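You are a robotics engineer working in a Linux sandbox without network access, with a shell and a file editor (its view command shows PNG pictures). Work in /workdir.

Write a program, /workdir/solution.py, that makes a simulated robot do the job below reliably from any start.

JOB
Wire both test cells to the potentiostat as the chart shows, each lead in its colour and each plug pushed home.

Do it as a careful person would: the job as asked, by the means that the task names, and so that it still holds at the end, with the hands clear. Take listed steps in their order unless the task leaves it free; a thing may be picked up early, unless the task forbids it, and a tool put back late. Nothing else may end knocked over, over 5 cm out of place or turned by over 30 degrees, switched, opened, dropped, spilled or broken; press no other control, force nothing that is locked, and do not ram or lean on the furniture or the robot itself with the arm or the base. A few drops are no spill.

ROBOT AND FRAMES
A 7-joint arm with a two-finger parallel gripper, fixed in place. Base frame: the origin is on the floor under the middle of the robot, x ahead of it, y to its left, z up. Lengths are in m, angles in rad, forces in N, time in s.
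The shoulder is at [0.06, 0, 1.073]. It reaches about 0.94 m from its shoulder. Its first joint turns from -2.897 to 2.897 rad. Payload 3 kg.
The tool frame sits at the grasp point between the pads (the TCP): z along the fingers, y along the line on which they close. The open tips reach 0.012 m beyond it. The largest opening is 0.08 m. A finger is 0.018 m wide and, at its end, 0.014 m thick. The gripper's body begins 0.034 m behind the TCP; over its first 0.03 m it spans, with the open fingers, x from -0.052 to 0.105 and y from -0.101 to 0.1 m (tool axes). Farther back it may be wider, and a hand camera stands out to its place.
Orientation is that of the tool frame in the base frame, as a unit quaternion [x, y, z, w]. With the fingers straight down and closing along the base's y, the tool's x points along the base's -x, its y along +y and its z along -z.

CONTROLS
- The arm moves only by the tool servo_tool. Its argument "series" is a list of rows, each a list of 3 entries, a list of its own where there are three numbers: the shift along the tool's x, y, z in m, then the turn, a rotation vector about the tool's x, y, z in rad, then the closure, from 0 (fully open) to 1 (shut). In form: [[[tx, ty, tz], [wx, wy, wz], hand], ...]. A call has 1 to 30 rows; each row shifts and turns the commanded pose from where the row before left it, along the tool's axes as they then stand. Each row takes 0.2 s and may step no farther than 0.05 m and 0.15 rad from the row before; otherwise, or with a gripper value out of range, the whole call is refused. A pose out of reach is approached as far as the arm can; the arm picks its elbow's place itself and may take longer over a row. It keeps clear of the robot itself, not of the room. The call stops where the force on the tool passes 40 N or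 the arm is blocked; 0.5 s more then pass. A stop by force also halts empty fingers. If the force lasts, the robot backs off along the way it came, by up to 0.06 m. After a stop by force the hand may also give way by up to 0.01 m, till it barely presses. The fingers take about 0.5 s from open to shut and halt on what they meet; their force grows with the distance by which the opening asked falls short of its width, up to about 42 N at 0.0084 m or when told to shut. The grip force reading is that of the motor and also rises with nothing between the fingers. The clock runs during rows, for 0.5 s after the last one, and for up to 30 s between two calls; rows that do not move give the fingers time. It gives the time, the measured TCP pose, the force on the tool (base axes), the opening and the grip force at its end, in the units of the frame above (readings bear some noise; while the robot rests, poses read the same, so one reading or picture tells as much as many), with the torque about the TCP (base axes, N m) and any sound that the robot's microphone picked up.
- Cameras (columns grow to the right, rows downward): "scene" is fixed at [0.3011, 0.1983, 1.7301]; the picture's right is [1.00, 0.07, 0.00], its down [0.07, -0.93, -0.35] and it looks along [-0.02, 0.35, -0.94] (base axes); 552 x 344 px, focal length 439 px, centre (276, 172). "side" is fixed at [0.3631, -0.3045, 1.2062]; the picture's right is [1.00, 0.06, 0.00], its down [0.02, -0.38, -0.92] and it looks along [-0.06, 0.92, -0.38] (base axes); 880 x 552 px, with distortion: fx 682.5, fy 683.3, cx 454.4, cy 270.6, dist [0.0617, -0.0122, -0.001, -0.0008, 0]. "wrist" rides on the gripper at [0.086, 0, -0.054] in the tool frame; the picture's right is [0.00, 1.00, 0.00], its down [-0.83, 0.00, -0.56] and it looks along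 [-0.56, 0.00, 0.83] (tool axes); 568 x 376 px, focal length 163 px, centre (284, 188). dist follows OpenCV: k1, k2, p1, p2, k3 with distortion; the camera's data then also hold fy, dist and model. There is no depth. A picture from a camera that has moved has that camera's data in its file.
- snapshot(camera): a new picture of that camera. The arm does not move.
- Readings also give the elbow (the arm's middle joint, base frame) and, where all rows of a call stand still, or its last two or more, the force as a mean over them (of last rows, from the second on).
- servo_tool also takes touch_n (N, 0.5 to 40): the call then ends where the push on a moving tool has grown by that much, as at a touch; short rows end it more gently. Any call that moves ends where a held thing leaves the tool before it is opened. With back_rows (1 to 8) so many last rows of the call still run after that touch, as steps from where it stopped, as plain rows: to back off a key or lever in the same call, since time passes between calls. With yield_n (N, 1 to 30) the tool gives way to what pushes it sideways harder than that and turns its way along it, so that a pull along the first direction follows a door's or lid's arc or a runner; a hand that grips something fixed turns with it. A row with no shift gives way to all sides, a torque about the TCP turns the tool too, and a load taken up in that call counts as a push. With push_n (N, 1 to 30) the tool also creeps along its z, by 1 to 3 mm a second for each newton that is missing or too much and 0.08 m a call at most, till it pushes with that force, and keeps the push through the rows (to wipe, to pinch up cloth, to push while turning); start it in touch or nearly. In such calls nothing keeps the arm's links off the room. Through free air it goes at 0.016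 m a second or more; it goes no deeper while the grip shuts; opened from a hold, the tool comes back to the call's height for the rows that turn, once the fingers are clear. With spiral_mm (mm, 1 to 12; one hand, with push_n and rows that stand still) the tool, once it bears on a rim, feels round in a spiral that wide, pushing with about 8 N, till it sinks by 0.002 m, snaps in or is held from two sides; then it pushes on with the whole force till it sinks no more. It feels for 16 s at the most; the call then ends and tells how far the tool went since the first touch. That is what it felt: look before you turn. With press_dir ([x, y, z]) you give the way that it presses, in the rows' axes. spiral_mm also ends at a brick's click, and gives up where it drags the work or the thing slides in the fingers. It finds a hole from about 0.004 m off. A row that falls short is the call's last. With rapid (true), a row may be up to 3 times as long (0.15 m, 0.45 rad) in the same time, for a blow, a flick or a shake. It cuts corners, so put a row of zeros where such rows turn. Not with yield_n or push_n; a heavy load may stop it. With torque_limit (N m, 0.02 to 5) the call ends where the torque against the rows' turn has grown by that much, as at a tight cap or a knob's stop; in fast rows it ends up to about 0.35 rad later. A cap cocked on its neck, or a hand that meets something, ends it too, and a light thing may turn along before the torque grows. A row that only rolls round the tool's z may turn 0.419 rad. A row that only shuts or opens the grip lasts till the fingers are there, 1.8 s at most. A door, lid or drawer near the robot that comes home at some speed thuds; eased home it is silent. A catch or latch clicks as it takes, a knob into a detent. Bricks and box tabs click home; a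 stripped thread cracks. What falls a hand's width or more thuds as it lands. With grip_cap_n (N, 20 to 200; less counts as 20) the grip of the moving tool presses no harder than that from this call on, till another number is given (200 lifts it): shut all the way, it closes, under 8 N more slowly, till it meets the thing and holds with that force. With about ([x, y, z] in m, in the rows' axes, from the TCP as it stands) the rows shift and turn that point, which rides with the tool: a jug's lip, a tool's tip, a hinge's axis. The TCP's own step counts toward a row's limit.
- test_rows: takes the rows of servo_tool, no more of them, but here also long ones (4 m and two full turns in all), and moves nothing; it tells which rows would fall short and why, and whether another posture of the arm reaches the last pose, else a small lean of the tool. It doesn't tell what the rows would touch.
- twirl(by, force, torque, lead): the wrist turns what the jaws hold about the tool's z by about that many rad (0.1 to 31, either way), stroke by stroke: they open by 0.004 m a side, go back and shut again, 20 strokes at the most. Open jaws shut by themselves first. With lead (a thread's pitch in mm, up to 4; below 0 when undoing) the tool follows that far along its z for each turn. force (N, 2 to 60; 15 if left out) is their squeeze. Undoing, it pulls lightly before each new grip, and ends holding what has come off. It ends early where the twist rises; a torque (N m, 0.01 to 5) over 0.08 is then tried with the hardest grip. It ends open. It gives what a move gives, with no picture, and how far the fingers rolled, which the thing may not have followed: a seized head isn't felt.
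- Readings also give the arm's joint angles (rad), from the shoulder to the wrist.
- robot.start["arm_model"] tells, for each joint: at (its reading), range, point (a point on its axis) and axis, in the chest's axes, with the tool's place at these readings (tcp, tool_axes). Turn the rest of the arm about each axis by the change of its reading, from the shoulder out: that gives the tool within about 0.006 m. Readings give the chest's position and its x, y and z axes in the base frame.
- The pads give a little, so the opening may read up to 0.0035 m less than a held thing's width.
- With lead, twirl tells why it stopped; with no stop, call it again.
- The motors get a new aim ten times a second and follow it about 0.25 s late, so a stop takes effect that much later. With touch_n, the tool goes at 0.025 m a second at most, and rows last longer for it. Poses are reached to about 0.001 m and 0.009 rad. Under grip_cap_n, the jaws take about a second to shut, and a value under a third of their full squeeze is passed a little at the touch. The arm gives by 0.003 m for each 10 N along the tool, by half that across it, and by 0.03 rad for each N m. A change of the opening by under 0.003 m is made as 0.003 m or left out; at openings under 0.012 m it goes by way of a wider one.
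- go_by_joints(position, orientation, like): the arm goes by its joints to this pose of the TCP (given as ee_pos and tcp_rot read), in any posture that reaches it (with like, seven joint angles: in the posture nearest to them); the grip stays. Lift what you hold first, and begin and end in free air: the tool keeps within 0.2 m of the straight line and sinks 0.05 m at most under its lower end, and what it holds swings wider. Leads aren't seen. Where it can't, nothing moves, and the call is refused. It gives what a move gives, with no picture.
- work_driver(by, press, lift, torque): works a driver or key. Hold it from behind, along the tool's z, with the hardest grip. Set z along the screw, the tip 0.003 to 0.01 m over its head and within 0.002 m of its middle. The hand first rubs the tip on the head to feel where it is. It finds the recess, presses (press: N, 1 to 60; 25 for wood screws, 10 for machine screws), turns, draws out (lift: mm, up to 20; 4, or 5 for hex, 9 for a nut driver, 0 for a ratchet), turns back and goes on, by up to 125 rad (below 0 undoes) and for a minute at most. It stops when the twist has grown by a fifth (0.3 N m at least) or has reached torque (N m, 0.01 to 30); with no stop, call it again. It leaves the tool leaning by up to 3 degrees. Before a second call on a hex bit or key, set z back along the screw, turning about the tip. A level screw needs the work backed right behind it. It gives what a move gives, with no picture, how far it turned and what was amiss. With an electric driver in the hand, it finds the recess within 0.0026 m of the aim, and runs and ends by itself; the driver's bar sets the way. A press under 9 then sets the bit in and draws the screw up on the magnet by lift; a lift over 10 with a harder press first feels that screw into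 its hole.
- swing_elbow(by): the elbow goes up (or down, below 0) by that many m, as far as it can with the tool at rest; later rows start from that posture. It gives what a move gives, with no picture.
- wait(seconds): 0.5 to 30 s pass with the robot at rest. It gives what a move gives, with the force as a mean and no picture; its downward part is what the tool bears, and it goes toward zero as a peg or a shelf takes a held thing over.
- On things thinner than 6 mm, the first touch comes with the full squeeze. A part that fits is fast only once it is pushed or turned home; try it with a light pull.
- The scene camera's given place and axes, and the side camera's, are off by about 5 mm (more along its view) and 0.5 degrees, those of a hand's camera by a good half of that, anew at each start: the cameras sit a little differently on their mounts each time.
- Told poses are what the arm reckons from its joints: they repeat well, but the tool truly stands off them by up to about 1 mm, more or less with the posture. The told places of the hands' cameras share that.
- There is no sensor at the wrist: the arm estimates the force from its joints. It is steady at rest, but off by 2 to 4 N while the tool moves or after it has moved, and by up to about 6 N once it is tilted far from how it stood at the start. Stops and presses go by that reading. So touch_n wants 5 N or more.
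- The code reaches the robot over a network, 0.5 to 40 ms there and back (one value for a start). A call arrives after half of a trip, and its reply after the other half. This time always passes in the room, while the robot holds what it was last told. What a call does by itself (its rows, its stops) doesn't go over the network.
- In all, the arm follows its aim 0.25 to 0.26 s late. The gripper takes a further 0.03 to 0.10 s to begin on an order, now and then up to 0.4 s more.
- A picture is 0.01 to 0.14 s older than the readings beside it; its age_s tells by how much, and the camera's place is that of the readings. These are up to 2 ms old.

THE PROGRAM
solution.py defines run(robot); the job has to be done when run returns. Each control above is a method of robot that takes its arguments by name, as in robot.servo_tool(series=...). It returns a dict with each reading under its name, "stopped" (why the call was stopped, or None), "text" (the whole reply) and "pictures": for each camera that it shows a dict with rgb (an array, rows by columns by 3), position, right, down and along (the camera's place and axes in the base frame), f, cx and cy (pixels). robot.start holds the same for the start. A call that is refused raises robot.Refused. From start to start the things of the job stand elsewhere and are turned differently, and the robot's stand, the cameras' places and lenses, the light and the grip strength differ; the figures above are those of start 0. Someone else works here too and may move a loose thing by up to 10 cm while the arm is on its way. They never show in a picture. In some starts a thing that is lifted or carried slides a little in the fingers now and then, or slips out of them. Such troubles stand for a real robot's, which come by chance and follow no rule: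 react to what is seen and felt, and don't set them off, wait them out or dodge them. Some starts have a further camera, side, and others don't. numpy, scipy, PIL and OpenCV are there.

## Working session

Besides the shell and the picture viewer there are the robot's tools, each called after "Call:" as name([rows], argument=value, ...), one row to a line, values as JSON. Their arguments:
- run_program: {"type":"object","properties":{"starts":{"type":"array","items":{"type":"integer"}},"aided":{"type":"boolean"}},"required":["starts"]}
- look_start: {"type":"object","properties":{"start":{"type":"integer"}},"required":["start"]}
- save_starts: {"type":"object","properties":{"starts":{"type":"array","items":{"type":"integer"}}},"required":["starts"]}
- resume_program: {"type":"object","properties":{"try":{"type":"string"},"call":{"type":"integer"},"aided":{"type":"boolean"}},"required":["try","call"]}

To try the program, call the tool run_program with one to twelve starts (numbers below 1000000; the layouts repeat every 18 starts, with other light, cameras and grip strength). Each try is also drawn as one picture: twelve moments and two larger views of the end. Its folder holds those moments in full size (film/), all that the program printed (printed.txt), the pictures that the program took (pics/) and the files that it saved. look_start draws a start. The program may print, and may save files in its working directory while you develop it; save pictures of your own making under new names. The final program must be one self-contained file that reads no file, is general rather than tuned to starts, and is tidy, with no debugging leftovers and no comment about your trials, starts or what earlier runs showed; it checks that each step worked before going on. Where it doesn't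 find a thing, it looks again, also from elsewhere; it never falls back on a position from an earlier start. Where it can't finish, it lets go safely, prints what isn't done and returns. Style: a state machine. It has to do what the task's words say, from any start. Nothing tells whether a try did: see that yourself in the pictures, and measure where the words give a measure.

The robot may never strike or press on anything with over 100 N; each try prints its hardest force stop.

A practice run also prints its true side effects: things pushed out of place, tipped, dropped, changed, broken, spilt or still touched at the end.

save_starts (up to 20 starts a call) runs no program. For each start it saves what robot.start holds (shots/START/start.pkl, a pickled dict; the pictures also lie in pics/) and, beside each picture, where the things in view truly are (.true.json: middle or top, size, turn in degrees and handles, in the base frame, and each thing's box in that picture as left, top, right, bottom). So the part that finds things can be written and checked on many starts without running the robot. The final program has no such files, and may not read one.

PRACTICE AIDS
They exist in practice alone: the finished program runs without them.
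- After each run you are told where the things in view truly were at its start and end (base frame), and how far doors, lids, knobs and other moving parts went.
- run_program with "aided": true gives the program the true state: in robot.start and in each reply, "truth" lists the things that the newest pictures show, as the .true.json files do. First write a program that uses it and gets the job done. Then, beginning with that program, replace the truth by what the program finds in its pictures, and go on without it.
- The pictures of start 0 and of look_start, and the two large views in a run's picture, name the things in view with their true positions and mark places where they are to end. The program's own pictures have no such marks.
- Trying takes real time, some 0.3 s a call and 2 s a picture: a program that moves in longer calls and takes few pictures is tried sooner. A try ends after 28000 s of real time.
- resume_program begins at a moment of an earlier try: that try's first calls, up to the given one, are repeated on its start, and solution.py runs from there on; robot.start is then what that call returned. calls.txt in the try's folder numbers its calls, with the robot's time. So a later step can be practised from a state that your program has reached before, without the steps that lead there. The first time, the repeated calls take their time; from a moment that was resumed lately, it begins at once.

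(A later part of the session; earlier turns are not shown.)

Call:
run_program(starts=[0,1,2,3,7], aided=true)

```text
start 0: the program ran to its end; ended at 287 s after 201 calls; force stops 0; side effects: none; picture: runs/007_start0/film.png
truly, at the start (base frame, m): green lead middle [0.17, 0.591, 0.739]; green plug middle [0.222, 0.69, 0.743], turned -44.0 degrees; green plug middle [0.266, 0.648, 0.743], turned -44.0 degrees; blue lead middle [0.232, 0.507, 0.739]; blue plug middle [0.308, 0.59, 0.743], turned -58.0 degrees; blue plug middle [0.34, 0.539, 0.743], turned -58.0 degrees; red lead middle [0.015, 0.69, 0.739]; red plug middle [0.091, 0.773, 0.743], turned -58.0 degrees; red plug middle [0.123, 0.722, 0.743], turned -58.0 degrees; green lead middle [0.495, 0.292, 0.739]; green plug middle [0.57, 0.375, 0.743], turned -58.0 degrees; green plug middle [0.602, 0.324, 0.743], turned -58.0 degrees; blue lead middle [0.38, 0.4, 0.739]; blue plug middle [0.395, 0.511, 0.743], turned -23.0 degrees; blue plug middle [0.45, 0.488, 0.743], turned -23.0 degrees; red lead middle [0.374, 0.261, 0.739]
truly, at the end (base frame, m): green lead middle [0.159, 0.672, 0.75]; green plug middle [0.236, 0.773, 0.78], turned -45.0 degrees; green plug middle [0.273, 0.65, 0.743], turned -78.0 degrees; blue lead middle [0.232, 0.507, 0.739]; blue plug middle [0.308, 0.59, 0.743], turned -58.0 degrees; blue plug middle [0.34, 0.539, 0.743], turned -58.0 degrees; red lead middle [0.015, 0.69, 0.739]; red plug middle [0.091, 0.773, 0.743], turned -58.0 degrees; red plug middle [0.123, 0.722, 0.743], turned -58.0 degrees; green lead middle [0.495, 0.292, 0.739]; green plug middle [0.57, 0.375, 0.743], turned -58.0 degrees; green plug middle [0.602, 0.324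, 0.743], turned -58.0 degrees; blue lead middle [0.38, 0.4, 0.739]; blue plug middle [0.395, 0.511, 0.743], turned -23.0 degrees; blue plug middle [0.45, 0.488, 0.743], turned -23.0 degrees; red lead middle [0.374, 0.261, 0.739]
The fingers met something on their way.
The fingers met something on their way.
The fingers met something on their way.
The fingers met something on their way.
The fingers met something on their way.
The fingers met something on their way.
The fingers met something on their way.
The job is not done.

start 1: the program ran to its end; ended at 278 s after 201 calls; force stops 0; side effects: none; picture: runs/007_start1/film.png
truly, at the start (base frame, m): green lead middle [0.323, 0.482, 0.739]; green plug middle [0.371, 0.584, 0.743], turned -41.0 degrees; green plug middle [0.416, 0.545, 0.743], turned -41.0 degrees; blue lead middle [0.381, 0.368, 0.739]; blue plug middle [0.452, 0.455, 0.743], turned -55.0 degrees; blue plug middle [0.487, 0.406, 0.743], turned -55.0 degrees; red lead middle [0.194, 0.575, 0.739]; red plug middle [0.245, 0.675, 0.743], turned -42.0 degrees; red plug middle [0.29, 0.635, 0.743], turned -42.0 degrees; green lead middle [0.693, 0.094, 0.739]; green plug middle [0.735, 0.197, 0.743], turned -38.0 degrees; green plug middle [0.783, 0.161, 0.743], turned -38.0 degrees; blue lead middle [0.445, 0.276, 0.739]; blue plug middle [0.507, 0.369, 0.743], turned -50.0 degrees; blue plug middle [0.546, 0.323, 0.743], turned -50.0 degrees; red lead middle [0.566, 0.235, 0.739]
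truly, at the end (base frame, m): green lead middle [0.309, 0.532, 0.75]; green plug middle [0.377, 0.631, 0.78], turned -45.0 degrees; green plug middle [0.418, 0.546, 0.743], turned -59.0 degrees; blue lead middle [0.381, 0.368, 0.739]; blue plug middle [0.452, 0.455, 0.743], turned -55.0 degrees; blue plug middle [0.487, 0.406, 0.743], turned -55.0 degrees; red lead middle [0.194, 0.575, 0.739]; red plug middle [0.245, 0.675, 0.743], turned -42.0 degrees; red plug middle [0.29, 0.635, 0.743], turned -42.0 degrees; green lead middle [0.693, 0.094, 0.739]; green plug middle [0.735, 0.197, 0.743], turned -38.0 degrees; green plug middle [0.783, 0.161, 0.743], turned -38.0 degrees; blue lead middle [0.445, 0.276, 0.739]; blue plug middle [0.507, 0.369, 0.743], turned -50.0 degrees; blue plug middle [0.546, 0.323, 0.743], turned -50.0 degrees; red lead middle [0.566, 0.235, 0.739]
The fingers met something on their way.
The fingers met something on their way.
The fingers met something on their way.
The fingers met something on their way.
The fingers met something on their way.
The fingers met something on their way.
The fingers met something on their way.
The job is not done.

start 2: the program ran to its end; ended at 391 s after 265 calls; force stops 0; side effects: none; picture: runs/007_start2/film.png
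truly, at the start (base frame, m): green lead middle [0.107, 0.601, 0.739]; green plug middle [0.191, 0.673, 0.743], turned -66.0 degrees; green plug middle [0.218, 0.62, 0.743], turned -66.0 degrees; blue lead middle [0.272, 0.508, 0.739]; blue plug middle [0.293, 0.617, 0.743], turned -25.0 degrees; blue plug middle [0.342, 0.595, 0.743], turned -26.0 degrees; red lead middle [0.098, 0.671, 0.74]; red plug middle [0.135, 0.777, 0.743], turned -35.0 degrees; red plug middle [0.184, 0.742, 0.743], turned -36.0 degrees; green lead middle [0.364, 0.266, 0.739]; green plug middle [0.447, 0.342, 0.743], turned -63.0 degrees; green plug middle [0.474, 0.289, 0.743], turned -63.0 degrees; blue lead middle [0.318, 0.452, 0.74]; blue plug middle [0.416, 0.505, 0.743], turned -75.0 degrees; blue plug middle [0.426, 0.465, 0.743], turned -70.0 degrees; red lead middle [0.475, 0.319, 0.745]
truly, at the end (base frame, m): green lead middle [0.212, 0.655, 0.759]; green plug middle [0.235, 0.773, 0.78], turned -45.0 degrees; green plug middle [0.338, 0.67, 0.78], turned -45.0 degrees; blue lead middle [0.272, 0.508, 0.739]; blue plug middle [0.293, 0.617, 0.743], turned -25.0 degrees; blue plug middle [0.342, 0.595, 0.743], turned -26.0 degrees; red lead middle [0.123, 0.658, 0.74]; red plug middle [0.134, 0.776, 0.743], turned -24.0 degrees; red plug middle [0.189, 0.741, 0.743], turned -14.0 degrees; green lead middle [0.362, 0.273, 0.739]; green plug middle [0.447, 0.342, 0.743], turned -63.0 degrees; green plug middle [0.455, 0.323, 0.743], turned -49.0 degrees; blue lead middle [0.318, 0.452, 0.74]; blue plug middle [0.416, 0.505, 0.743], turned -75.0 degrees; blue plug middle [0.426, 0.465, 0.743], turned -70.0 degrees; red lead middle [0.461, 0.371, 0.759]
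The fingers met something on their way.
The fingers met something on their way.
The fingers met something on their way.
The fingers met something on their way.
The fingers met something on their way.
The fingers met something on their way.
The fingers met something on their way.
The job is not done.

start 3: the program ran to its end; ended at 293 s after 203 calls; force stops 0; side effects: none; picture: runs/007_start3/film.png
truly, at the start (base frame, m): green lead middle [0.38, 0.362, 0.739]; green plug middle [0.475, 0.421, 0.743], turned -74.0 degrees; green plug middle [0.492, 0.364, 0.743], turned -74.0 degrees; blue lead middle [0.426, 0.281, 0.739]; blue plug middle [0.536, 0.304, 0.743], turned -94.0 degrees; blue plug middle [0.532, 0.244, 0.743], turned -94.0 degrees; red lead middle [0.4, 0.566, 0.739]; red plug middle [0.512, 0.554, 0.743], turned -112.0 degrees; red plug middle [0.49, 0.498, 0.743], turned -112.0 degrees; green lead middle [0.423, -0.114, 0.739]; green plug middle [0.531, -0.084, 0.743], turned -90.0 degrees; green plug middle [0.531, -0.144, 0.743], turned -90.0 degrees; blue lead middle [0.404, 0.082, 0.739]; blue plug middle [0.473, 0.172, 0.743], turned -53.0 degrees; blue plug middle [0.507, 0.122, 0.743], turned -56.0 degrees; red lead middle [0.434, 0.057, 0.74]
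truly, at the end (base frame, m): green lead middle [0.479, 0.468, 0.751]; green plug middle [0.613, 0.48, 0.78], turned -91.0 degrees; green plug middle [0.511, 0.348, 0.743], turned -142.0 degrees; blue lead middle [0.426, 0.281, 0.739]; blue plug middle [0.536, 0.304, 0.743], turned -94.0 degrees; blue plug middle [0.532, 0.244, 0.743], turned -94.0 degrees; red lead middle [0.4, 0.566, 0.739]; red plug middle [0.512, 0.554, 0.743], turned -112.0 degrees; red plug middle [0.49, 0.498, 0.743], turned -112.0 degrees; green lead middle [0.423, -0.114, 0.739]; green plug middle [0.531, -0.084, 0.743], turned -90.0 degrees; green plug middle [0.531, -0.144, 0.743], turned -90.0 degrees; blue lead middle [0.404, 0.082, 0.739]; blue plug middle [0.473, 0.172, 0.743], turned -53.0 degrees; blue plug middle [0.507, 0.122, 0.743], turned -56.0 degrees; red lead middle [0.434, 0.057, 0.74]
The fingers met something on their way.
The fingers met something on their way.
The fingers met something on their way.
The fingers met something on their way.
The fingers met something on their way.
The fingers met something on their way.
The fingers met something on their way.
The job is not done.

start 7: the program ran to its end; ended at 291 s after 207 calls; force stops 0; side effects: none; picture: runs/007_start7/film.png
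truly, at the start (base frame, m): green lead middle [0.402, 0.435, 0.739]; green plug middle [0.497, 0.496, 0.743], turned -73.0 degrees; green plug middle [0.514, 0.438, 0.743], turned -73.0 degrees; blue lead middle [0.496, 0.387, 0.739]; blue plug middle [0.61, 0.403, 0.743], turned -104.0 degrees; blue plug middle [0.595, 0.345, 0.743], turned -104.0 degrees; red lead middle [0.458, 0.639, 0.739]; red plug middle [0.569, 0.658, 0.743], turned -96.0 degrees; red plug middle [0.563, 0.598, 0.743], turned -96.0 degrees; green lead middle [0.443, -0.016, 0.739]; green plug middle [0.546, 0.028, 0.743], turned -83.0 degrees; green plug middle [0.553, -0.032, 0.743], turned -83.0 degrees; blue lead middle [0.452, 0.206, 0.739]; blue plug middle [0.547, 0.266, 0.743], turned -73.0 degrees; blue plug middle [0.564, 0.209, 0.743], turned -73.0 degrees; red lead middle [0.506, 0.121, 0.739]
truly, at the end (base frame, m): green lead middle [0.402, 0.435, 0.739]; green plug middle [0.497, 0.496, 0.743], turned -73.0 degrees; green plug middle [0.514, 0.438, 0.743], turned -73.0 degrees; blue lead middle [0.496, 0.387, 0.739]; blue plug middle [0.61, 0.403, 0.743], turned -104.0 degrees; blue plug middle [0.595, 0.345, 0.743], turned -104.0 degrees; red lead middle [0.458, 0.639, 0.739]; red plug middle [0.569, 0.658, 0.743], turned -96.0 degrees; red plug middle [0.563, 0.598, 0.743], turned -96.0 degrees; green lead middle [0.443, -0.016, 0.739]; green plug middle [0.546, 0.028, 0.743], turned -83.0 degrees; green plug middle [0.553, -0.032, 0.743], turned -83.0 degrees; blue lead middle [0.452, 0.206, 0.739]; blue plug middle [0.547, 0.266, 0.743], turned -73.0 degrees; blue plug middle [0.564, 0.209, 0.743], turned -73.0 degrees; red lead middle [0.541, 0.174, 0.752]
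The fingers met something on their way.
The fingers met something on their way.
The fingers met something on their way.
The fingers met something on their way.
The fingers met something on their way.
The fingers met something on their way.
The fingers met something on their way.
The job is not done.
```

```bash
cd /workdir; ls; ls runs | tail -20; wc -l src/*.py dev/*.py; cat runs/007_start0/trace.txt | head -150
```

```text
dev
pics
runs
shots
solution.py
src
src_old
start0
002_start0
003_start0
004_start0
004_start2
004_start4
004_start7
005_start0
005_start1
005_start2
005_start3
006_start0
007_start0
007_start1
007_start2
007_start3
007_start7
   166 src/p0_head.py
   156 src/p1_instruments.py
    80 src/p2_plugs.py
   233 src/p3_survey.py
   238 src/p4_plan.py
    85 src/p5_arm.py
   306 src/p6_job.py
  1264 dev/all.py
    44 dev/base.py
    17 dev/e1.py
    34 dev/e2.py
    24 dev/e3.py
    17 dev/e4.py
    13 dev/geo.py
    33 dev/lib.py
     9 dev/maps.py
    18 dev/montage.py
    24 dev/replay.py
    12 dev/t1.py
    11 dev/t10.py
    20 dev/t11.py
    13 dev/t12.py
    17 dev/t2.py
    13 dev/t3.py
    17 dev/t4.py
    37 dev/t5.py
    15 dev/t6.py
     8 dev/t7.py
    17 dev/t8.py
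    13 dev/t9.py
    36 dev/trace.py
  2990 total
STATE locate
STATE study
  [1] t2.8 p[0.3291, 0.4769, 0.9966] F[-0.5, -2.1, 1.2] [-0.23, -1.54, 0.85] gap0.0802   
  [2] look
study (array([-0.0112,  0.0085,  0.0377]), [1, 2, 0, 1, 2, 0], [np.float64(-0.26499999999999985), np.float64(0.2650000000000006)], [(0, 2, 5), (0, 8, 10), (1, 1, 3), (1, 6, 9), (2, 0, 4), (2, 7, 11)])
  [3] t5.2 p[0.2559, 0.6601, 0.8599] F[-0.1, 0.2, 2.3] [0.25, 0.02, 1.59] gap0.0802   
  [4] look
  [5] t7.2 p[0.2631, 0.6674, 0.8698] F[1.2, -0.3, 0.3] [0.79, -0.48, 0.56] gap0.0802   
  [6] look
  [7] t10.1 p[0.3126, 0.6182, 0.87] F[-0.7, 0.6, -1.2] [-0.66, 0.56, -1.08] gap0.0802   
  [8] look
  [9] t12.3 p[0.3909, 0.5552, 0.8695] F[-0.1, -0.1, 0.4] [-0.33, -0.24, 0.46] gap0.0802   
  [10] look
  [11] t14.5 p[0.3908, 0.555, 0.8596] F[0.9, -1.1, 0.7] [1.19, -1.05, 0.9] gap0.0802   
  [12] look
  [13] t16.6 p[0.4553, 0.4773, 0.8701] F[0.6, -0.9, 0.0] [0.66, -0.69, -0.35] gap0.0802   
  [14] look
  [15] t19.4 p[0.5043, 0.4288, 0.8703] F[0.8, -1.1, 1.2] [0.86, -1.19, 1.18] gap0.0802   
  [16] look
  [17] t21.4 p[0.4979, 0.4209, 0.8604] F[0.8, -0.4, 0.9] [0.91, -0.41, 1.34] gap0.0802   
  [18] look
calib (73, np.float64(0.11285543886401946), array([-0.    ,  0.0001, -0.0066, -0.0041, -0.0038,  0.0041, -0.2631, -0.0017,  0.0515, -0.0051,  0.0016, -0.0029,  0.0514, -0.0046,  0.2668, -0.004 ,  0.0511, -0.0069]))
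sockets [[-0.2647 -0.015   0.0452]
 [-0.04   -0.015   0.045 ]
 [ 0.2652 -0.015   0.0448]]
STATE survey
  [19] t26.5 p[0.5164, 0.2265, 0.8865] F[0.6, -0.3, 0.1] [0.04, -0.41, 0.11] gap0.0802   
  [20] look
  [21] t28.6 p[0.5162, 0.3961, 0.9367] F[0.1, 1.3, -0.2] [0.18, 1.18, 0.23] gap0.0802   
  [22] look
  [23] t30.8 p[0.3539, 0.3749, 0.8863] F[0.3, 0.4, 0.7] [0.2, 0.16, 0.54] gap0.0802   
  [24] look
  [25] t33.0 p[0.2123, 0.5168, 0.8858] F[-1.0, -0.7, -0.5] [-1.19, -0.15, -0.65] gap0.0802   
  [26] look
  [27] t35.1 p[0.2338, 0.6794, 0.9353] F[-1.3, -1.9, 1.4] [-1.2, -1.94, 1.45] gap0.0802   
  [28] look
  [29] t37.0 p[0.0856, 0.6582, 0.8858] F[0.6, -0.3, 0.8] [0.51, -0.51, 1.08] gap0.0802   
  [30] look
cand (0, array([ 0.1299, -0.1892,  0.0085]), (array([ 0.1289, -0.188 ,  0.008 ,  0.3681, -0.0075, -0.0005]), np.float64(0.76)))
cand (0, array([ 0.1851, -0.1678,  0.009 ]), (array([ 0.1849, -0.1664,  0.0082,  0.3669, -0.0249,  0.0001]), np.float64(0.85)))
cand (0, array([-0.3089, -0.1346,  0.0117]), (array([-0.3095, -0.13  ,  0.0084,  2.9312,  0.0212, -0.0002]), np.float64(0.84)))
cand (0, array([-0.3666, -0.1213,  0.0118]), (array([-0.3678, -0.117 ,  0.0087, -0.1736, -0.0595, -0.0001]), np.float64(0.89)))
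cand (0, array([-0.3658, -0.1222,  0.0127]), (array([-0.3678, -0.117 ,  0.0087,  2.9699,  0.061 ,  0.0001]), np.float64(0.88)))
cand (0, array([-0.3093, -0.137 ,  0.0118]), (array([-0.3096, -0.13  ,  0.0084,  2.9287,  0.0209, -0.0003]), np.float64(0.84)))
cand (0, array([-0.3673, -0.1253,  0.0119]), (array([-0.3679, -0.1171,  0.0087,  2.9539,  0.0476,  0.0001]), np.float64(0.85)))
cand (0, array([-0.3087, -0.134 ,  0.0117]), (array([-0.3096, -0.13  ,  0.0084,  2.9349,  0.022 , -0.0002]), np.float64(0.84)))
cand (0, array([-0.366 , -0.1197,  0.0121]), (array([-0.3678, -0.117 ,  0.0087,  2.967 ,  0.0583,  0.0001]), np.float64(0.88)))
cand (0, array([-0.3668, -0.1177,  0.011 ]), (array([-0.3678, -0.1171,  0.0087,  2.9693,  0.0596,  0.0001]), np.float64(0.88)))
cand (0, array([-0.3091, -0.1359,  0.0118]), (array([-0.3096, -0.13  ,  0.0084,  2.9293,  0.0182, -0.0002]), np.float64(0.84)))
cand (0, array([-0.3658, -0.1241,  0.013 ]), (array([-0.3678, -0.1171,  0.0087,  2.9662,  0.0571,  0.0001]), np.float64(0.88)))
pairs (0, [(249.3, [3.9, 6.3], [68, 68]), (40796.9, [20885.6, 19706.4], [82, 81]), (47716.2, [26115.9, 21301.8], [82, 7])])
cand (1, array([-0.2158, -0.0837,  0.0087]), (array([-0.2157, -0.0821,  0.0081,  0.0226, -0.0112,  0.0004]), np.float64(0.89)))
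cand (1, array([-0.1554, -0.0818,  0.0093]), (array([-0.1557, -0.0809,  0.008 ,  0.03  , -0.0103,  0.0003]), np.float64(0.92)))
cand (1, array([ 0.3092, -0.0757,  0.01  ]), (array([ 0.3107, -0.0726,  0.0081,  2.8932,  0.0252, -0.0001]), np.float64(0.87)))
cand (1, array([ 0.2518, -0.0594,  0.0088]), (array([ 0.2521, -0.0594,  0.008 ,  2.8932,  0.0154,  0.0006]), np.float64(0.88)))
cand (1, array([ 0.3085, -0.0783,  0.0102]), (array([ 0.3107, -0.0726,  0.008 ,  2.8933,  0.0262, -0.0001]), np.float64(0.87)))
pairs (1, [(125.2, [7.9, 6.1], [68, 67]), (37553.8, [21542.3, 15833.7], [7, 82]), (37717.6, [16345.3, 21194.6], [7, 82])])
cand (2, array([-0.0269, -0.1073,  0.0086]), (array([-0.0265, -0.1061,  0.0077,  2.9081,  0.011 , -0.0001]), np.float64(0.91)))
cand (2, array([-0.0854, -0.0938,  0.0087]), (array([-0.0851, -0.0926,  0.0079,  2.9066,  0.0089, -0.0003]), np.float64(0.91)))
cand (2, array([ 0.0898, -0.0656,  0.0089]), (array([ 0.0894, -0.0645,  0.008 ,  0.3881, -0.0011, -0.0001]), np.float64(0.92)))
cand (2, array([ 0.0344, -0.0885,  0.0086]), (array([ 0.0338, -0.0869,  0.008 ,  0.3857, -0.0068,  0.0002]), np.float64(0.9)))
pairs (2, [(170.7, [9.6, 6.6], [68, 68]), (881.7, [469.2, 291.9], [82, 82]), (2493.1, [1226.5, 1054.5], [82, 7])])
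survey [30] real 67
  plug 0 [-0.3678 -0.117   0.0087 -0.1736 -0.0595 -0.0001] 0.89 None
  plug 0 [ 0.1849 -0.1664  0.0082  0.3669 -0.0249  0.0001] 0.85 None
  plug 0 [-0.3095 -0.13    0.0084 -0.2104 -0.0212  0.0002] 0.84 None
  plug 0 [ 0.1289 -0.188   0.008   0.3681 -0.0075 -0.0005] 0.76 None
  plug 1 [-0.1557 -0.0809  0.008   0.03   -0.0103  0.0003] 0.92 None
  plug 1 [-0.2157 -0.0821  0.0081  0.0226 -0.0112  0.0004] 0.89 None
  plug 1 [ 0.2521 -0.0594  0.008  -0.2484 -0.0154 -0.0006] 0.88 None
  plug 1 [ 0.3107 -0.0726  0.008  -0.2483 -0.0262  0.0001] 0.87 None
  plug 2 [ 0.0894 -0.0645  0.008   0.3881 -0.0011 -0.0001] 0.92 None
  plug 2 [-0.0265 -0.1061  0.0077 -0.2335 -0.011   0.0001] 0.91 None
  plug 2 [-0.0851 -0.0926  0.0079 -0.235  -0.0089  0.0003] 0.91 None
  plug 2 [ 0.0338 -0.0869  0.008   0.3857 -0.0068  0.0002] 0.9 None
STATE choose
harm 0
task (array([ 0.1849, -0.1664,  0.0082,  0.3669, -0.0249,  0.0001]), 'red socket 11', (np.float64(0.99), Hold(lean=0.25, along=-0.011, raised=0.0015, opening=0.03, twist=0, slide=0.0, roll=0.0, flipped=False), array([ 0.2652, -0.015 ,  0.0448,  0.    ,  0.    ,  0.    ])))
harm 0
task (array([-0.2157, -0.0821,  0.0081,  0.0226, -0.0112,  0.0004]), 'green socket 2', (np.float64(0.86), Hold(lean=0.25, along=-0.007, raised=0.0015, opening=0.03, twist=0, slide=0.0, roll=0.0, flipped=False), array([-0.2647, -0.015 ,  0.0452,  0.    ,  0.    ,  0.    ])))
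harm 0
task (array([-0.1557, -0.0809,  0.008 ,  0.03  , -0.0103,  0.0003]), 'green socket 4', (np.float64(1.6), Hold(lean=0.25, along=-0.011, raised=0.0015, opening=0.03, twist=0, slide=0.0, roll=0.0, flipped=False), array([-0.12 , -0.015,  0.045,  0.   ,  0.   ,  0.   ])))
STATE inspect
  [31] t42.2 p[0.2057, 0.7362, 0.8459] F[0.5, -1.0, 1.7] [0.96, -0.49, 1.55] gap0.0802   
  [32] look
  [33] t43.9 p[0.2689, 0.6727, 0.8454] F[0.0, 0.3, 0.7] [-0.09, -0.52, 0.81] gap0.0802   
  [34] look
refresh (array([-0.0001, -0.0006,  0.    , -0.009 ,  0.0138, -0.    ]), np.float64(0.9))
task (array([-0.2158, -0.0827,  0.0081,  0.0136,  0.0026,  0.    ]), 'green socket 2', (np.float64(0.86), Hold(lean=0.25, along=-0.007, raised=0.0015, opening=0.03, twist=0, slide=0.0, roll=0.0, flipped=False), array([-0.2647, -0.015 ,  0.0452,  0.    ,  0.    ,  0.    ])))
test every row is in reach
move (array([-0.2158, -0.0827,  0.0081,  0.0136,  0.0026,  0.    ]), 'green socket 2', np.float64(0.8600000000000001), Hold(lean=0.25, along=-0.007, raised=0.0015, opening=0.03, twist=0, slide=0.0, roll=0.0, flipped=False), array([-0.2647, -0.015 ,  0.0452,  0.    ,  0.    ,  0.    ]))
STATE take
  [35] t46.1 p[0.2165, 0.6833, 0.8058] F[1.0, -0.4, 0.3] [0.52, 0.12, 0.43] gap0.0502   
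  [36] look
refresh (array([ 0.0001, -0.0009,  0.0004,  0.0064, -0.0297, -0.0001]), np.float64(0.92))
refresh (array([-0.0001,  0.0009, -0.0006, -0.0025,  0.0173,  0.0001]), np.float64(0.89))
  [37] t47.4 p[0.2164, 0.6835, 0.7956] F[1.6, -0.7, 0.2] [1.4, -0.65, 0.27] gap0.03   
  [38] t51.4 p[0.2162, 0.6835, 0.7514] F[0.4, -1.3, 0.8] [0.4, -0.99, 0.78] gap0.03  {'touch_n': 7} 
  [39] t52.3 p[0.2163, 0.6835, 0.7515] F[0.5, -1.1, 1.0] [0.44, -1.11, 0.86] gap0.0148   
STATE carry
  [40] t58.6 p[0.201, 0.7379, 0.8234] F[1.6, -0.9, -0.8] [1.71, -0.99, -0.84] gap0.0148  {'touch_n': 12} 
STATE sight
  [41] look
held (array([-0.0001, -0.0012, -0.    ,  0.0086, -0.0088,  0.0043]), np.float64(0.8715596330275229))
STATE insert
  [42] t61.9 p[0.2139, 0.75, 0.7884] F[0.7, -0.2, -0.1] [0.77, -0.26, 0.12] gap0.0148  {'touch_n': 8} 
  [43] t64.9 p[0.2252, 0.7627, 0.788] F[-0.4, 1.5, -1.3]  gap0.0148  {'touch_n': 8} stopped in row 12: the force on the tool changed by as much as was asked; the commanded po
touch [-0.0005 -0.0066 -0.0001]
  [44] t66.4 p[0.2293, 0.7668, 0.7884] F[-11.6, -19.7, 3.7] [-8.44, -14.09, 2.45] gap0.0148 snap {'push_n': 22} 
pushed (True, array([-0.0005, -0.0009,  0.0002]))
STATE let_go
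  [45] t68.2 p[0.2294, 0.7668, 0.7886] F[1.1, -1.3, -1.0] [0.84, -1.46, -1.07] gap0.0258   
  [46] t69.7 p[0.2063, 0.7422, 0.858] F[0.7, -0.5, -0.2] [0.7, -0.48, 0.11] gap0.0258   
STATE survey
  [47] t71.5 p[0.0905, 0.6616, 0.8836] F[0.3, -0.6, 0.6] [0.02, -1.1, 0.59] gap0.0798   
  [48] look
  [49] t73.4 p[0.2394, 0.6816, 0.9344] F[-1.4, -0.2, -0.3] [-0.86, -0.19, 0.09] gap0.0798   
  [50] look
  [51] t75.6 p[0.2181, 0.5205, 0.8834] F[0.0, 0.2, 0.9] [0.09, 0.02, 0.85] gap0.0798   
  [52] look
  [53] t77.7 p[0.3592, 0.3785, 0.8828] F[0.1, -0.1, 1.0] [0.48, -0.6, 1.02] gap0.0798   
  [54] look
  [55] t79.9 p[0.5213, 0.3991, 0.9338] F[-0.6, -1.1, 0.9] [-0.01, -0.95, 1.09] gap0.0798   
  [56] look
  [57] t82.0 p[0.5216, 0.2298, 0.8821] F[1.4, -0.4, 1.4] [1.46, -0.68, 1.48] gap0.0798   
  [58] look
cand (0, array([-0.3662, -0.1218,  0.0118]), (array([-0.3675, -0.1171,  0.0086, -0.1721, -0.0611, -0.0002]), np.float64(0.9)))
cand (0, array([-0.3083, -0.1314,  0.0113]), (array([-0.3093, -0.1302,  0.0085,  6.085 , -0.083 ,  0.0005]), np.float64(0.68)))
cand (0, array([ 0.1297, -0.1895,  0.0085]), (array([ 0.1288, -0.1881,  0.0081,  0.3673, -0.0053, -0.0007]), np.float64(0.83)))
cand (0, array([ 0.1852, -0.1682,  0.009 ]), (array([ 0.1849, -0.1665,  0.0083,  0.3655, -0.0206,  0.0002]), np.float64(0.86)))
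cand (0, array([-0.3653, -0.1221,  0.0127]), (array([-0.3675, -0.1171,  0.0086, -0.1721, -0.0611, -0.0002]), np.float64(0.9)))
cand (0, array([-0.3654, -0.1202,  0.0122]), (array([-0.3675, -0.1171,  0.0086,  2.9646,  0.0556,  0.0001]), np.float64(0.9)))
cand (0, array([-0.3669, -0.1252,  0.0117]), (array([-0.3675, -0.1171,  0.0086, -0.1721, -0.0611, -0.0002]), np.float64(0.9)))
cand (0, array([-0.3084, -0.1341,  0.0118]), (array([-0.3093, -0.1302,  0.0085,  6.085 , -0.083 ,  0.0005]), np.float64(0.68)))
cand (0, array([-0.309 , -0.1367,  0.0119]), (array([-0.3093, -0.1303,  0.0086,  2.9446,  0.0817, -0.0003]), np.float64(0.68)))
cand (0, array([-0.3663, -0.1182,  0.0111]), (array([-0.3675, -0.1171,  0.0086,  2.9662,  0.0572,  0.0001]), np.float64(0.9)))
cand (0, array([-0.3665, -0.1208,  0.0113]), (array([-0.3675, -0.1171,  0.0086, -0.1721, -0.0611, -0.0002]), np.float64(0.9)))
cand (0, array([-0.3083, -0.132 ,  0.0114]), (array([-0.3093, -0.1302,  0.0085,  6.085 , -0.083 ,  0.0005]), np.float64(0.68)))
pairs (0, [(985.1, [3.4, 671.3], [68, 22]), (45372.4, [20605.2, 24492.9], [82, 73]), (45776.9, [25783.7, 19688.1], [82, 15])])
cand (1, array([ 0.3095, -0.0754,  0.0097]), (array([ 0.3108, -0.0724,  0.008 ,  6.0314, -0.0332,  0.0003]), np.float64(0.86)))
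cand (1, array([ 0.2517, -0.0604,  0.0088]), (array([ 0.252 , -0.0595,  0.0082,  2.9154,  0.0082,  0.0006]), np.float64(0.89)))
cand (1, array([-0.1535, -0.0765,  0.0095]), (array([-0.1533, -0.0752,  0.008 ,  2.5903,  0.0132, -0.0002]), np.float64(0.85)))
cand (1, array([ 0.3088, -0.078 ,  0.01  ]), (array([ 0.3108, -0.0724,  0.008 ,  2.891 ,  0.0323, -0.0002]), np.float64(0.86)))
pairs (1, [(122.2, [5.7, 6.3], [67, 68]), (31267.4, [14567.5, 16569.1], [82, 45]), (36166.6, [19684.0, 16338.6], [82, 27])])
cand (2, array([-0.0269, -0.1074,  0.0087]), (array([-0.0265, -0.1061,  0.0078,  2.9129,  0.0082, -0.0003]), np.float64(0.9)))
cand (2, array([-0.0855, -0.0942,  0.0088]), (array([-0.0851, -0.0927,  0.008 ,  2.9121,  0.0173, -0.0003]), np.float64(0.89)))
cand (2, array([ 0.0898, -0.0659,  0.0088]), (array([ 0.0894, -0.0646,  0.0081,  0.3885, -0.0073, -0.0002]), np.float64(0.91)))
cand (2, array([ 0.0341, -0.0879,  0.0086]), (array([ 0.0337, -0.087 ,  0.008 ,  0.3876, -0.0045,  0.0002]), np.float64(0.91)))
pairs (2, [(167.0, [9.7, 6.2], [68, 68]), (2401.6, [1203.1, 981.8], [82, 7]), (2750.1, [468.0, 2065.2], [82, 7])])
survey [58] real 136
```

```bash
cd /workdir; cat src/p0_head.py src/p5_arm.py
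```

```text
"""Wire both test cells to the potentiostat as the chart shows.

The program is a state machine (see Job). It works in the bench frame: the origin is on
the bench under the middle of the potentiostat's front, x runs along the fronts to the
right, y into them and z up.
"""
import functools
import itertools
from dataclasses import dataclass, replace

import cv2
import numpy as np
from scipy import ndimage
from scipy.optimize import least_squares
from scipy.spatial import cKDTree
from scipy.spatial.transform import Rotation

UP = np.array([0.0, 0.0, 1.0])
RED, GREEN, BLUE, WHITE = range(4)
COLOUR_NAMES = ("red", "green", "blue")

# The instruments (m).
SOCKET_PITCH = 0.04
SOCKET_RADIUS = 0.012
SOCKET_HEIGHT = 0.045
CHANNEL_X = SOCKET_PITCH * np.array([-3, -2, -1, 1, 2, 3])
CELL_X = SOCKET_PITCH * np.array([-1, 0, 1])
CHART_Y = 0.17

# The plugs (m).
PLUG_WIDTH = 0.016
BODY_LENGTH = 0.03
PIN_LENGTH = 0.016
SLEEVE_LENGTH = 0.01
CORD_LENGTH = 0.33

# The hand (m): its parts as boxes in the tool frame, each as its lowest and highest corner.
MAX_OPENING = 0.08
FINGERTIP = np.array([[-0.009, 0.0, -0.01], [0.009, 0.0145, 0.012]])
FINGER_ROOT = np.array([[-0.011, 0.0, -0.036], [0.011, 0.028, -0.01]])
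PALM = np.array([[-0.02, -0.102, -0.06], [0.02, 0.102, -0.034]])
WRIST = np.array([[-0.032, -0.102, -0.12], [0.032, 0.102, -0.06]])
CONNECTOR = np.array([[-0.052, -0.016, -0.085], [-0.02, 0.016, -0.043]])
CAMERA = np.array([[0.075, -0.014, -0.085], [0.112, 0.014, -0.046]])


def unit(v):
    return v / np.linalg.norm(v)


def turn(rotvec):
    return Rotation.from_rotvec(rotvec).as_matrix()


def heading(yaw, pitch=0.0):
    """The direction that is turned by yaw from +y to the left and raised by pitch."""
    return np.array([-np.sin(yaw) * np.cos(pitch), np.cos(yaw) * np.cos(pitch), np.sin(pitch)])


def yaw_of(v):
    return float(np.arctan2(-v[0], v[1]))


def wrap(angle):
    return (angle + np.pi) % (2 * np.pi) - np.pi


def tool_axes(yaw, tilt, roll=0.0):
    """Fingers down and tilted towards the heading, the camera behind them."""
    ahead = heading(yaw)
    z = ahead * np.sin(tilt) - UP * np.cos(tilt)
    x = -ahead * np.cos(tilt) - UP * np.sin(tilt)
    return turn(roll * ahead) @ np.array([x, np.cross(z, x), z]).T


@dataclass
class Pose:
    """A place and three axes (the columns of a matrix)."""
    at: np.ndarray
    axes: np.ndarray

    def __matmul__(self, other):
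        return Pose(self.out(other.at), self.axes @ other.axes)

    def inverse(self):
        return Pose(-self.at @ self.axes, self.axes.T)

    def out(self, points):
        return points @ self.axes.T + self.at

    def into(self, points):
        return (points - self.at) @ self.axes


NO_SHIFT = Pose(np.zeros(3), np.eye(3))


def tool_pose(x, y, z, yaw=0.0, tilt=0.0, roll=0.0):
    return Pose(np.array([x, y, z], float), tool_axes(yaw, tilt, roll))


def both_fingers(part, opening):
    return [(part + [0, opening / 2, 0]) * [1, side, 1] for side in (-1, 1)]


# ------------------------------------------------------------------------------ pictures

class View:
    """A picture, free of lens distortion and colour cast, and its camera's pose."""

    def __init__(self, picture):
        self.focal = np.array([picture["f"], picture.get("fy", picture["f"])], float)
        self.centre = np.array([picture["cx"], picture["cy"]], float) - 0.5
        rgb = np.ascontiguousarray(picture["rgb"])
        if picture.get("dist") is not None:
            lens = np.array([[self.focal[0], 0, self.centre[0]], [0, self.focal[1], self.centre[1]], [0, 0, 1]])
            rgb = cv2.undistort(rgb, lens, np.asarray(picture["dist"], float))
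        rgb = rgb.astype(np.float32)
        top = rgb.max(2)
        grey = (rgb.min(2) > 0.7 * top) & (top > 50) & (top < 245)
        white = np.median(rgb[grey], axis=0) if grey.any() else np.ones(3)
        self.rgb = rgb * (white.mean() / white).astype(np.float32)
        axes = np.array([picture["right"], picture["down"], picture["along"]], float).T
        self.told = Pose(np.array(picture["position"], float), Rotation.from_matrix(axes).as_matrix())
        self.pose = self.told
        others = np.maximum(np.roll(self.rgb, 1, 2), np.roll(self.rgb, 2, 2))
        self.chroma = self.rgb - others
        self.tint = self.chroma / (self.rgb + 20)
        self.free = np.ones(rgb.shape[:2], np.float32)

    def hide(self, tool, opening):
        """Marks the part of the picture that the hand covers."""
        for box in [PALM, *both_fingers(FINGERTIP, opening), *both_fingers(FINGER_ROOT, opening)]:
            corners = self.project(tool.out(np.array(list(itertools.product(*box.T)))))
            cv2.fillConvexPoly(self.free, cv2.convexHull(corners.astype(np.int32)), 0)
        self.free = cv2.erode(self.free, np.ones((13, 13)))

    def project(self, points):
        local = self.pose.into(points)
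        return local[..., :2] / np.maximum(local[..., 2:], 1e-4) * self.focal + self.centre

    def shows(self, points):
        """Whether all points appear in the part of the picture that the hand leaves free."""
        return self.sample(self.free, points[None]).min() > 0.99

    def rays(self, pixels):
        flat = (np.asarray(pixels, float) - self.centre) / self.focal
        return np.concatenate([flat, np.ones_like(flat[..., :1])], -1) @ self.pose.axes.T

    def on_level(self, pixels, z):
        rays = self.rays(pixels)
        return self.pose.at + rays * (z - self.pose.at[2]) / rays[..., 2:]

    def sample(self, image, points, border=0.0):
        """The image's values where a two-dimensional array of points appears."""
        return sample(image, self.project(points), border)


def sample(image, pixels, border=0.0):
    return cv2.remap(image, pixels.astype(np.float32), None, cv2.INTER_LINEAR,
                     borderMode=cv2.BORDER_CONSTANT, borderValue=(border,) * 4)


def plane_grid(origin, across, down, xs, ys):
    return origin + xs[None, :, None] * across + ys[:, None, None] * down


# ----------------------------------------------------------------------------------- arm

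class Arm:
    """Moves the tool to poses that are given in the bench frame."""

    def __init__(self, robot):
        self.robot = robot
        self.reply = robot.start
        self.bench = NO_SHIFT
        self.mount = NO_SHIFT
        self.opening = MAX_OPENING
        self.aim = self.measured()
        self.clicked = False

    def measured(self):
        return Pose(np.array(self.reply["ee_pos"]), Rotation.from_quat(self.reply["tcp_rot"]).as_matrix())

    @property
    def pose(self):
        return self.bench.inverse() @ self.measured()

    @property
    def force(self):
        return np.array(self.reply.get("mean force", self.reply["ft_force"])) @ self.bench.axes

    @property
    def gap(self):
        return self.reply["finger_gap"]

    def row(self, shift=(0, 0, 0), rotvec=(0, 0, 0)):
        return [list(map(float, shift)), list(map(float, rotvec)), float(1 - self.opening / MAX_OPENING)]

    def send(self, rows, aim, **options):
        """Runs the rows, which lead to aim. Tells whether the tool got there."""
        for first in range(0, len(rows), 30):
            self.reply = self.robot.servo_tool(series=rows[first:first + 30], **options)
            trace("servo", self.reply, options)
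            self.clicked |= "snap" in str(self.reply.get("heard", ""))
            if self.reply["stopped"]:
                break
        arrived = not self.reply["stopped"] and np.linalg.norm(self.measured().at - aim.at) < 0.012
        self.aim = aim if arrived else self.measured()
        return arrived

    def rows_through(self, poses, step, swing):
        rows, here = [], self.aim
        for pose in poses:
            there = self.bench @ pose
            rotvec = Rotation.from_matrix(here.axes.T @ there.axes).as_rotvec()
            count = int(np.ceil(max(np.linalg.norm(there.at - here.at) / step, np.linalg.norm(rotvec) / swing, 1e-3)))
            for k in range(count):
                axes = here.axes @ turn(rotvec * k / count)
                rows.append(self.row((there.at - here.at) @ axes / count, rotvec / count))
            here = there
        return rows

    def move(self, *poses, step=0.04, **options):
        """Goes through the poses on straight lines and comes to rest. Tells whether it got there."""
        return self.send(self.rows_through(poses, step, 0.14) + [self.row()] * 2, self.bench @ poses[-1], **options)

    def reaches(self, *poses):
        """Whether the arm could go through the poses from where it stands."""
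        answer = self.robot.test_rows(series=self.rows_through(poses, 1.0, 2.0))
        trace("test", None, answer["text"][:150])
        return "would fall short" not in answer

    def grip(self, opening):
        self.opening = opening
        self.send([self.row()], self.aim)

    def push(self, direction, force, **options):
        axis = (direction @ self.pose.axes).tolist()
        self.send([self.row()] * 5, self.aim, push_n=force, press_dir=axis, **options)
        self.aim = self.measured()

    def look(self):
        """A new picture from the hand, with the camera's pose in the bench frame."""
        picture = self.robot.snapshot(camera="wrist")
        view = View(picture["pictures"]["wrist"])
        view.pose = self.bench.inverse() @ view.told @ self.mount
        view.hide(self.pose, self.gap)
        trace("look", picture, self)
        return view
```

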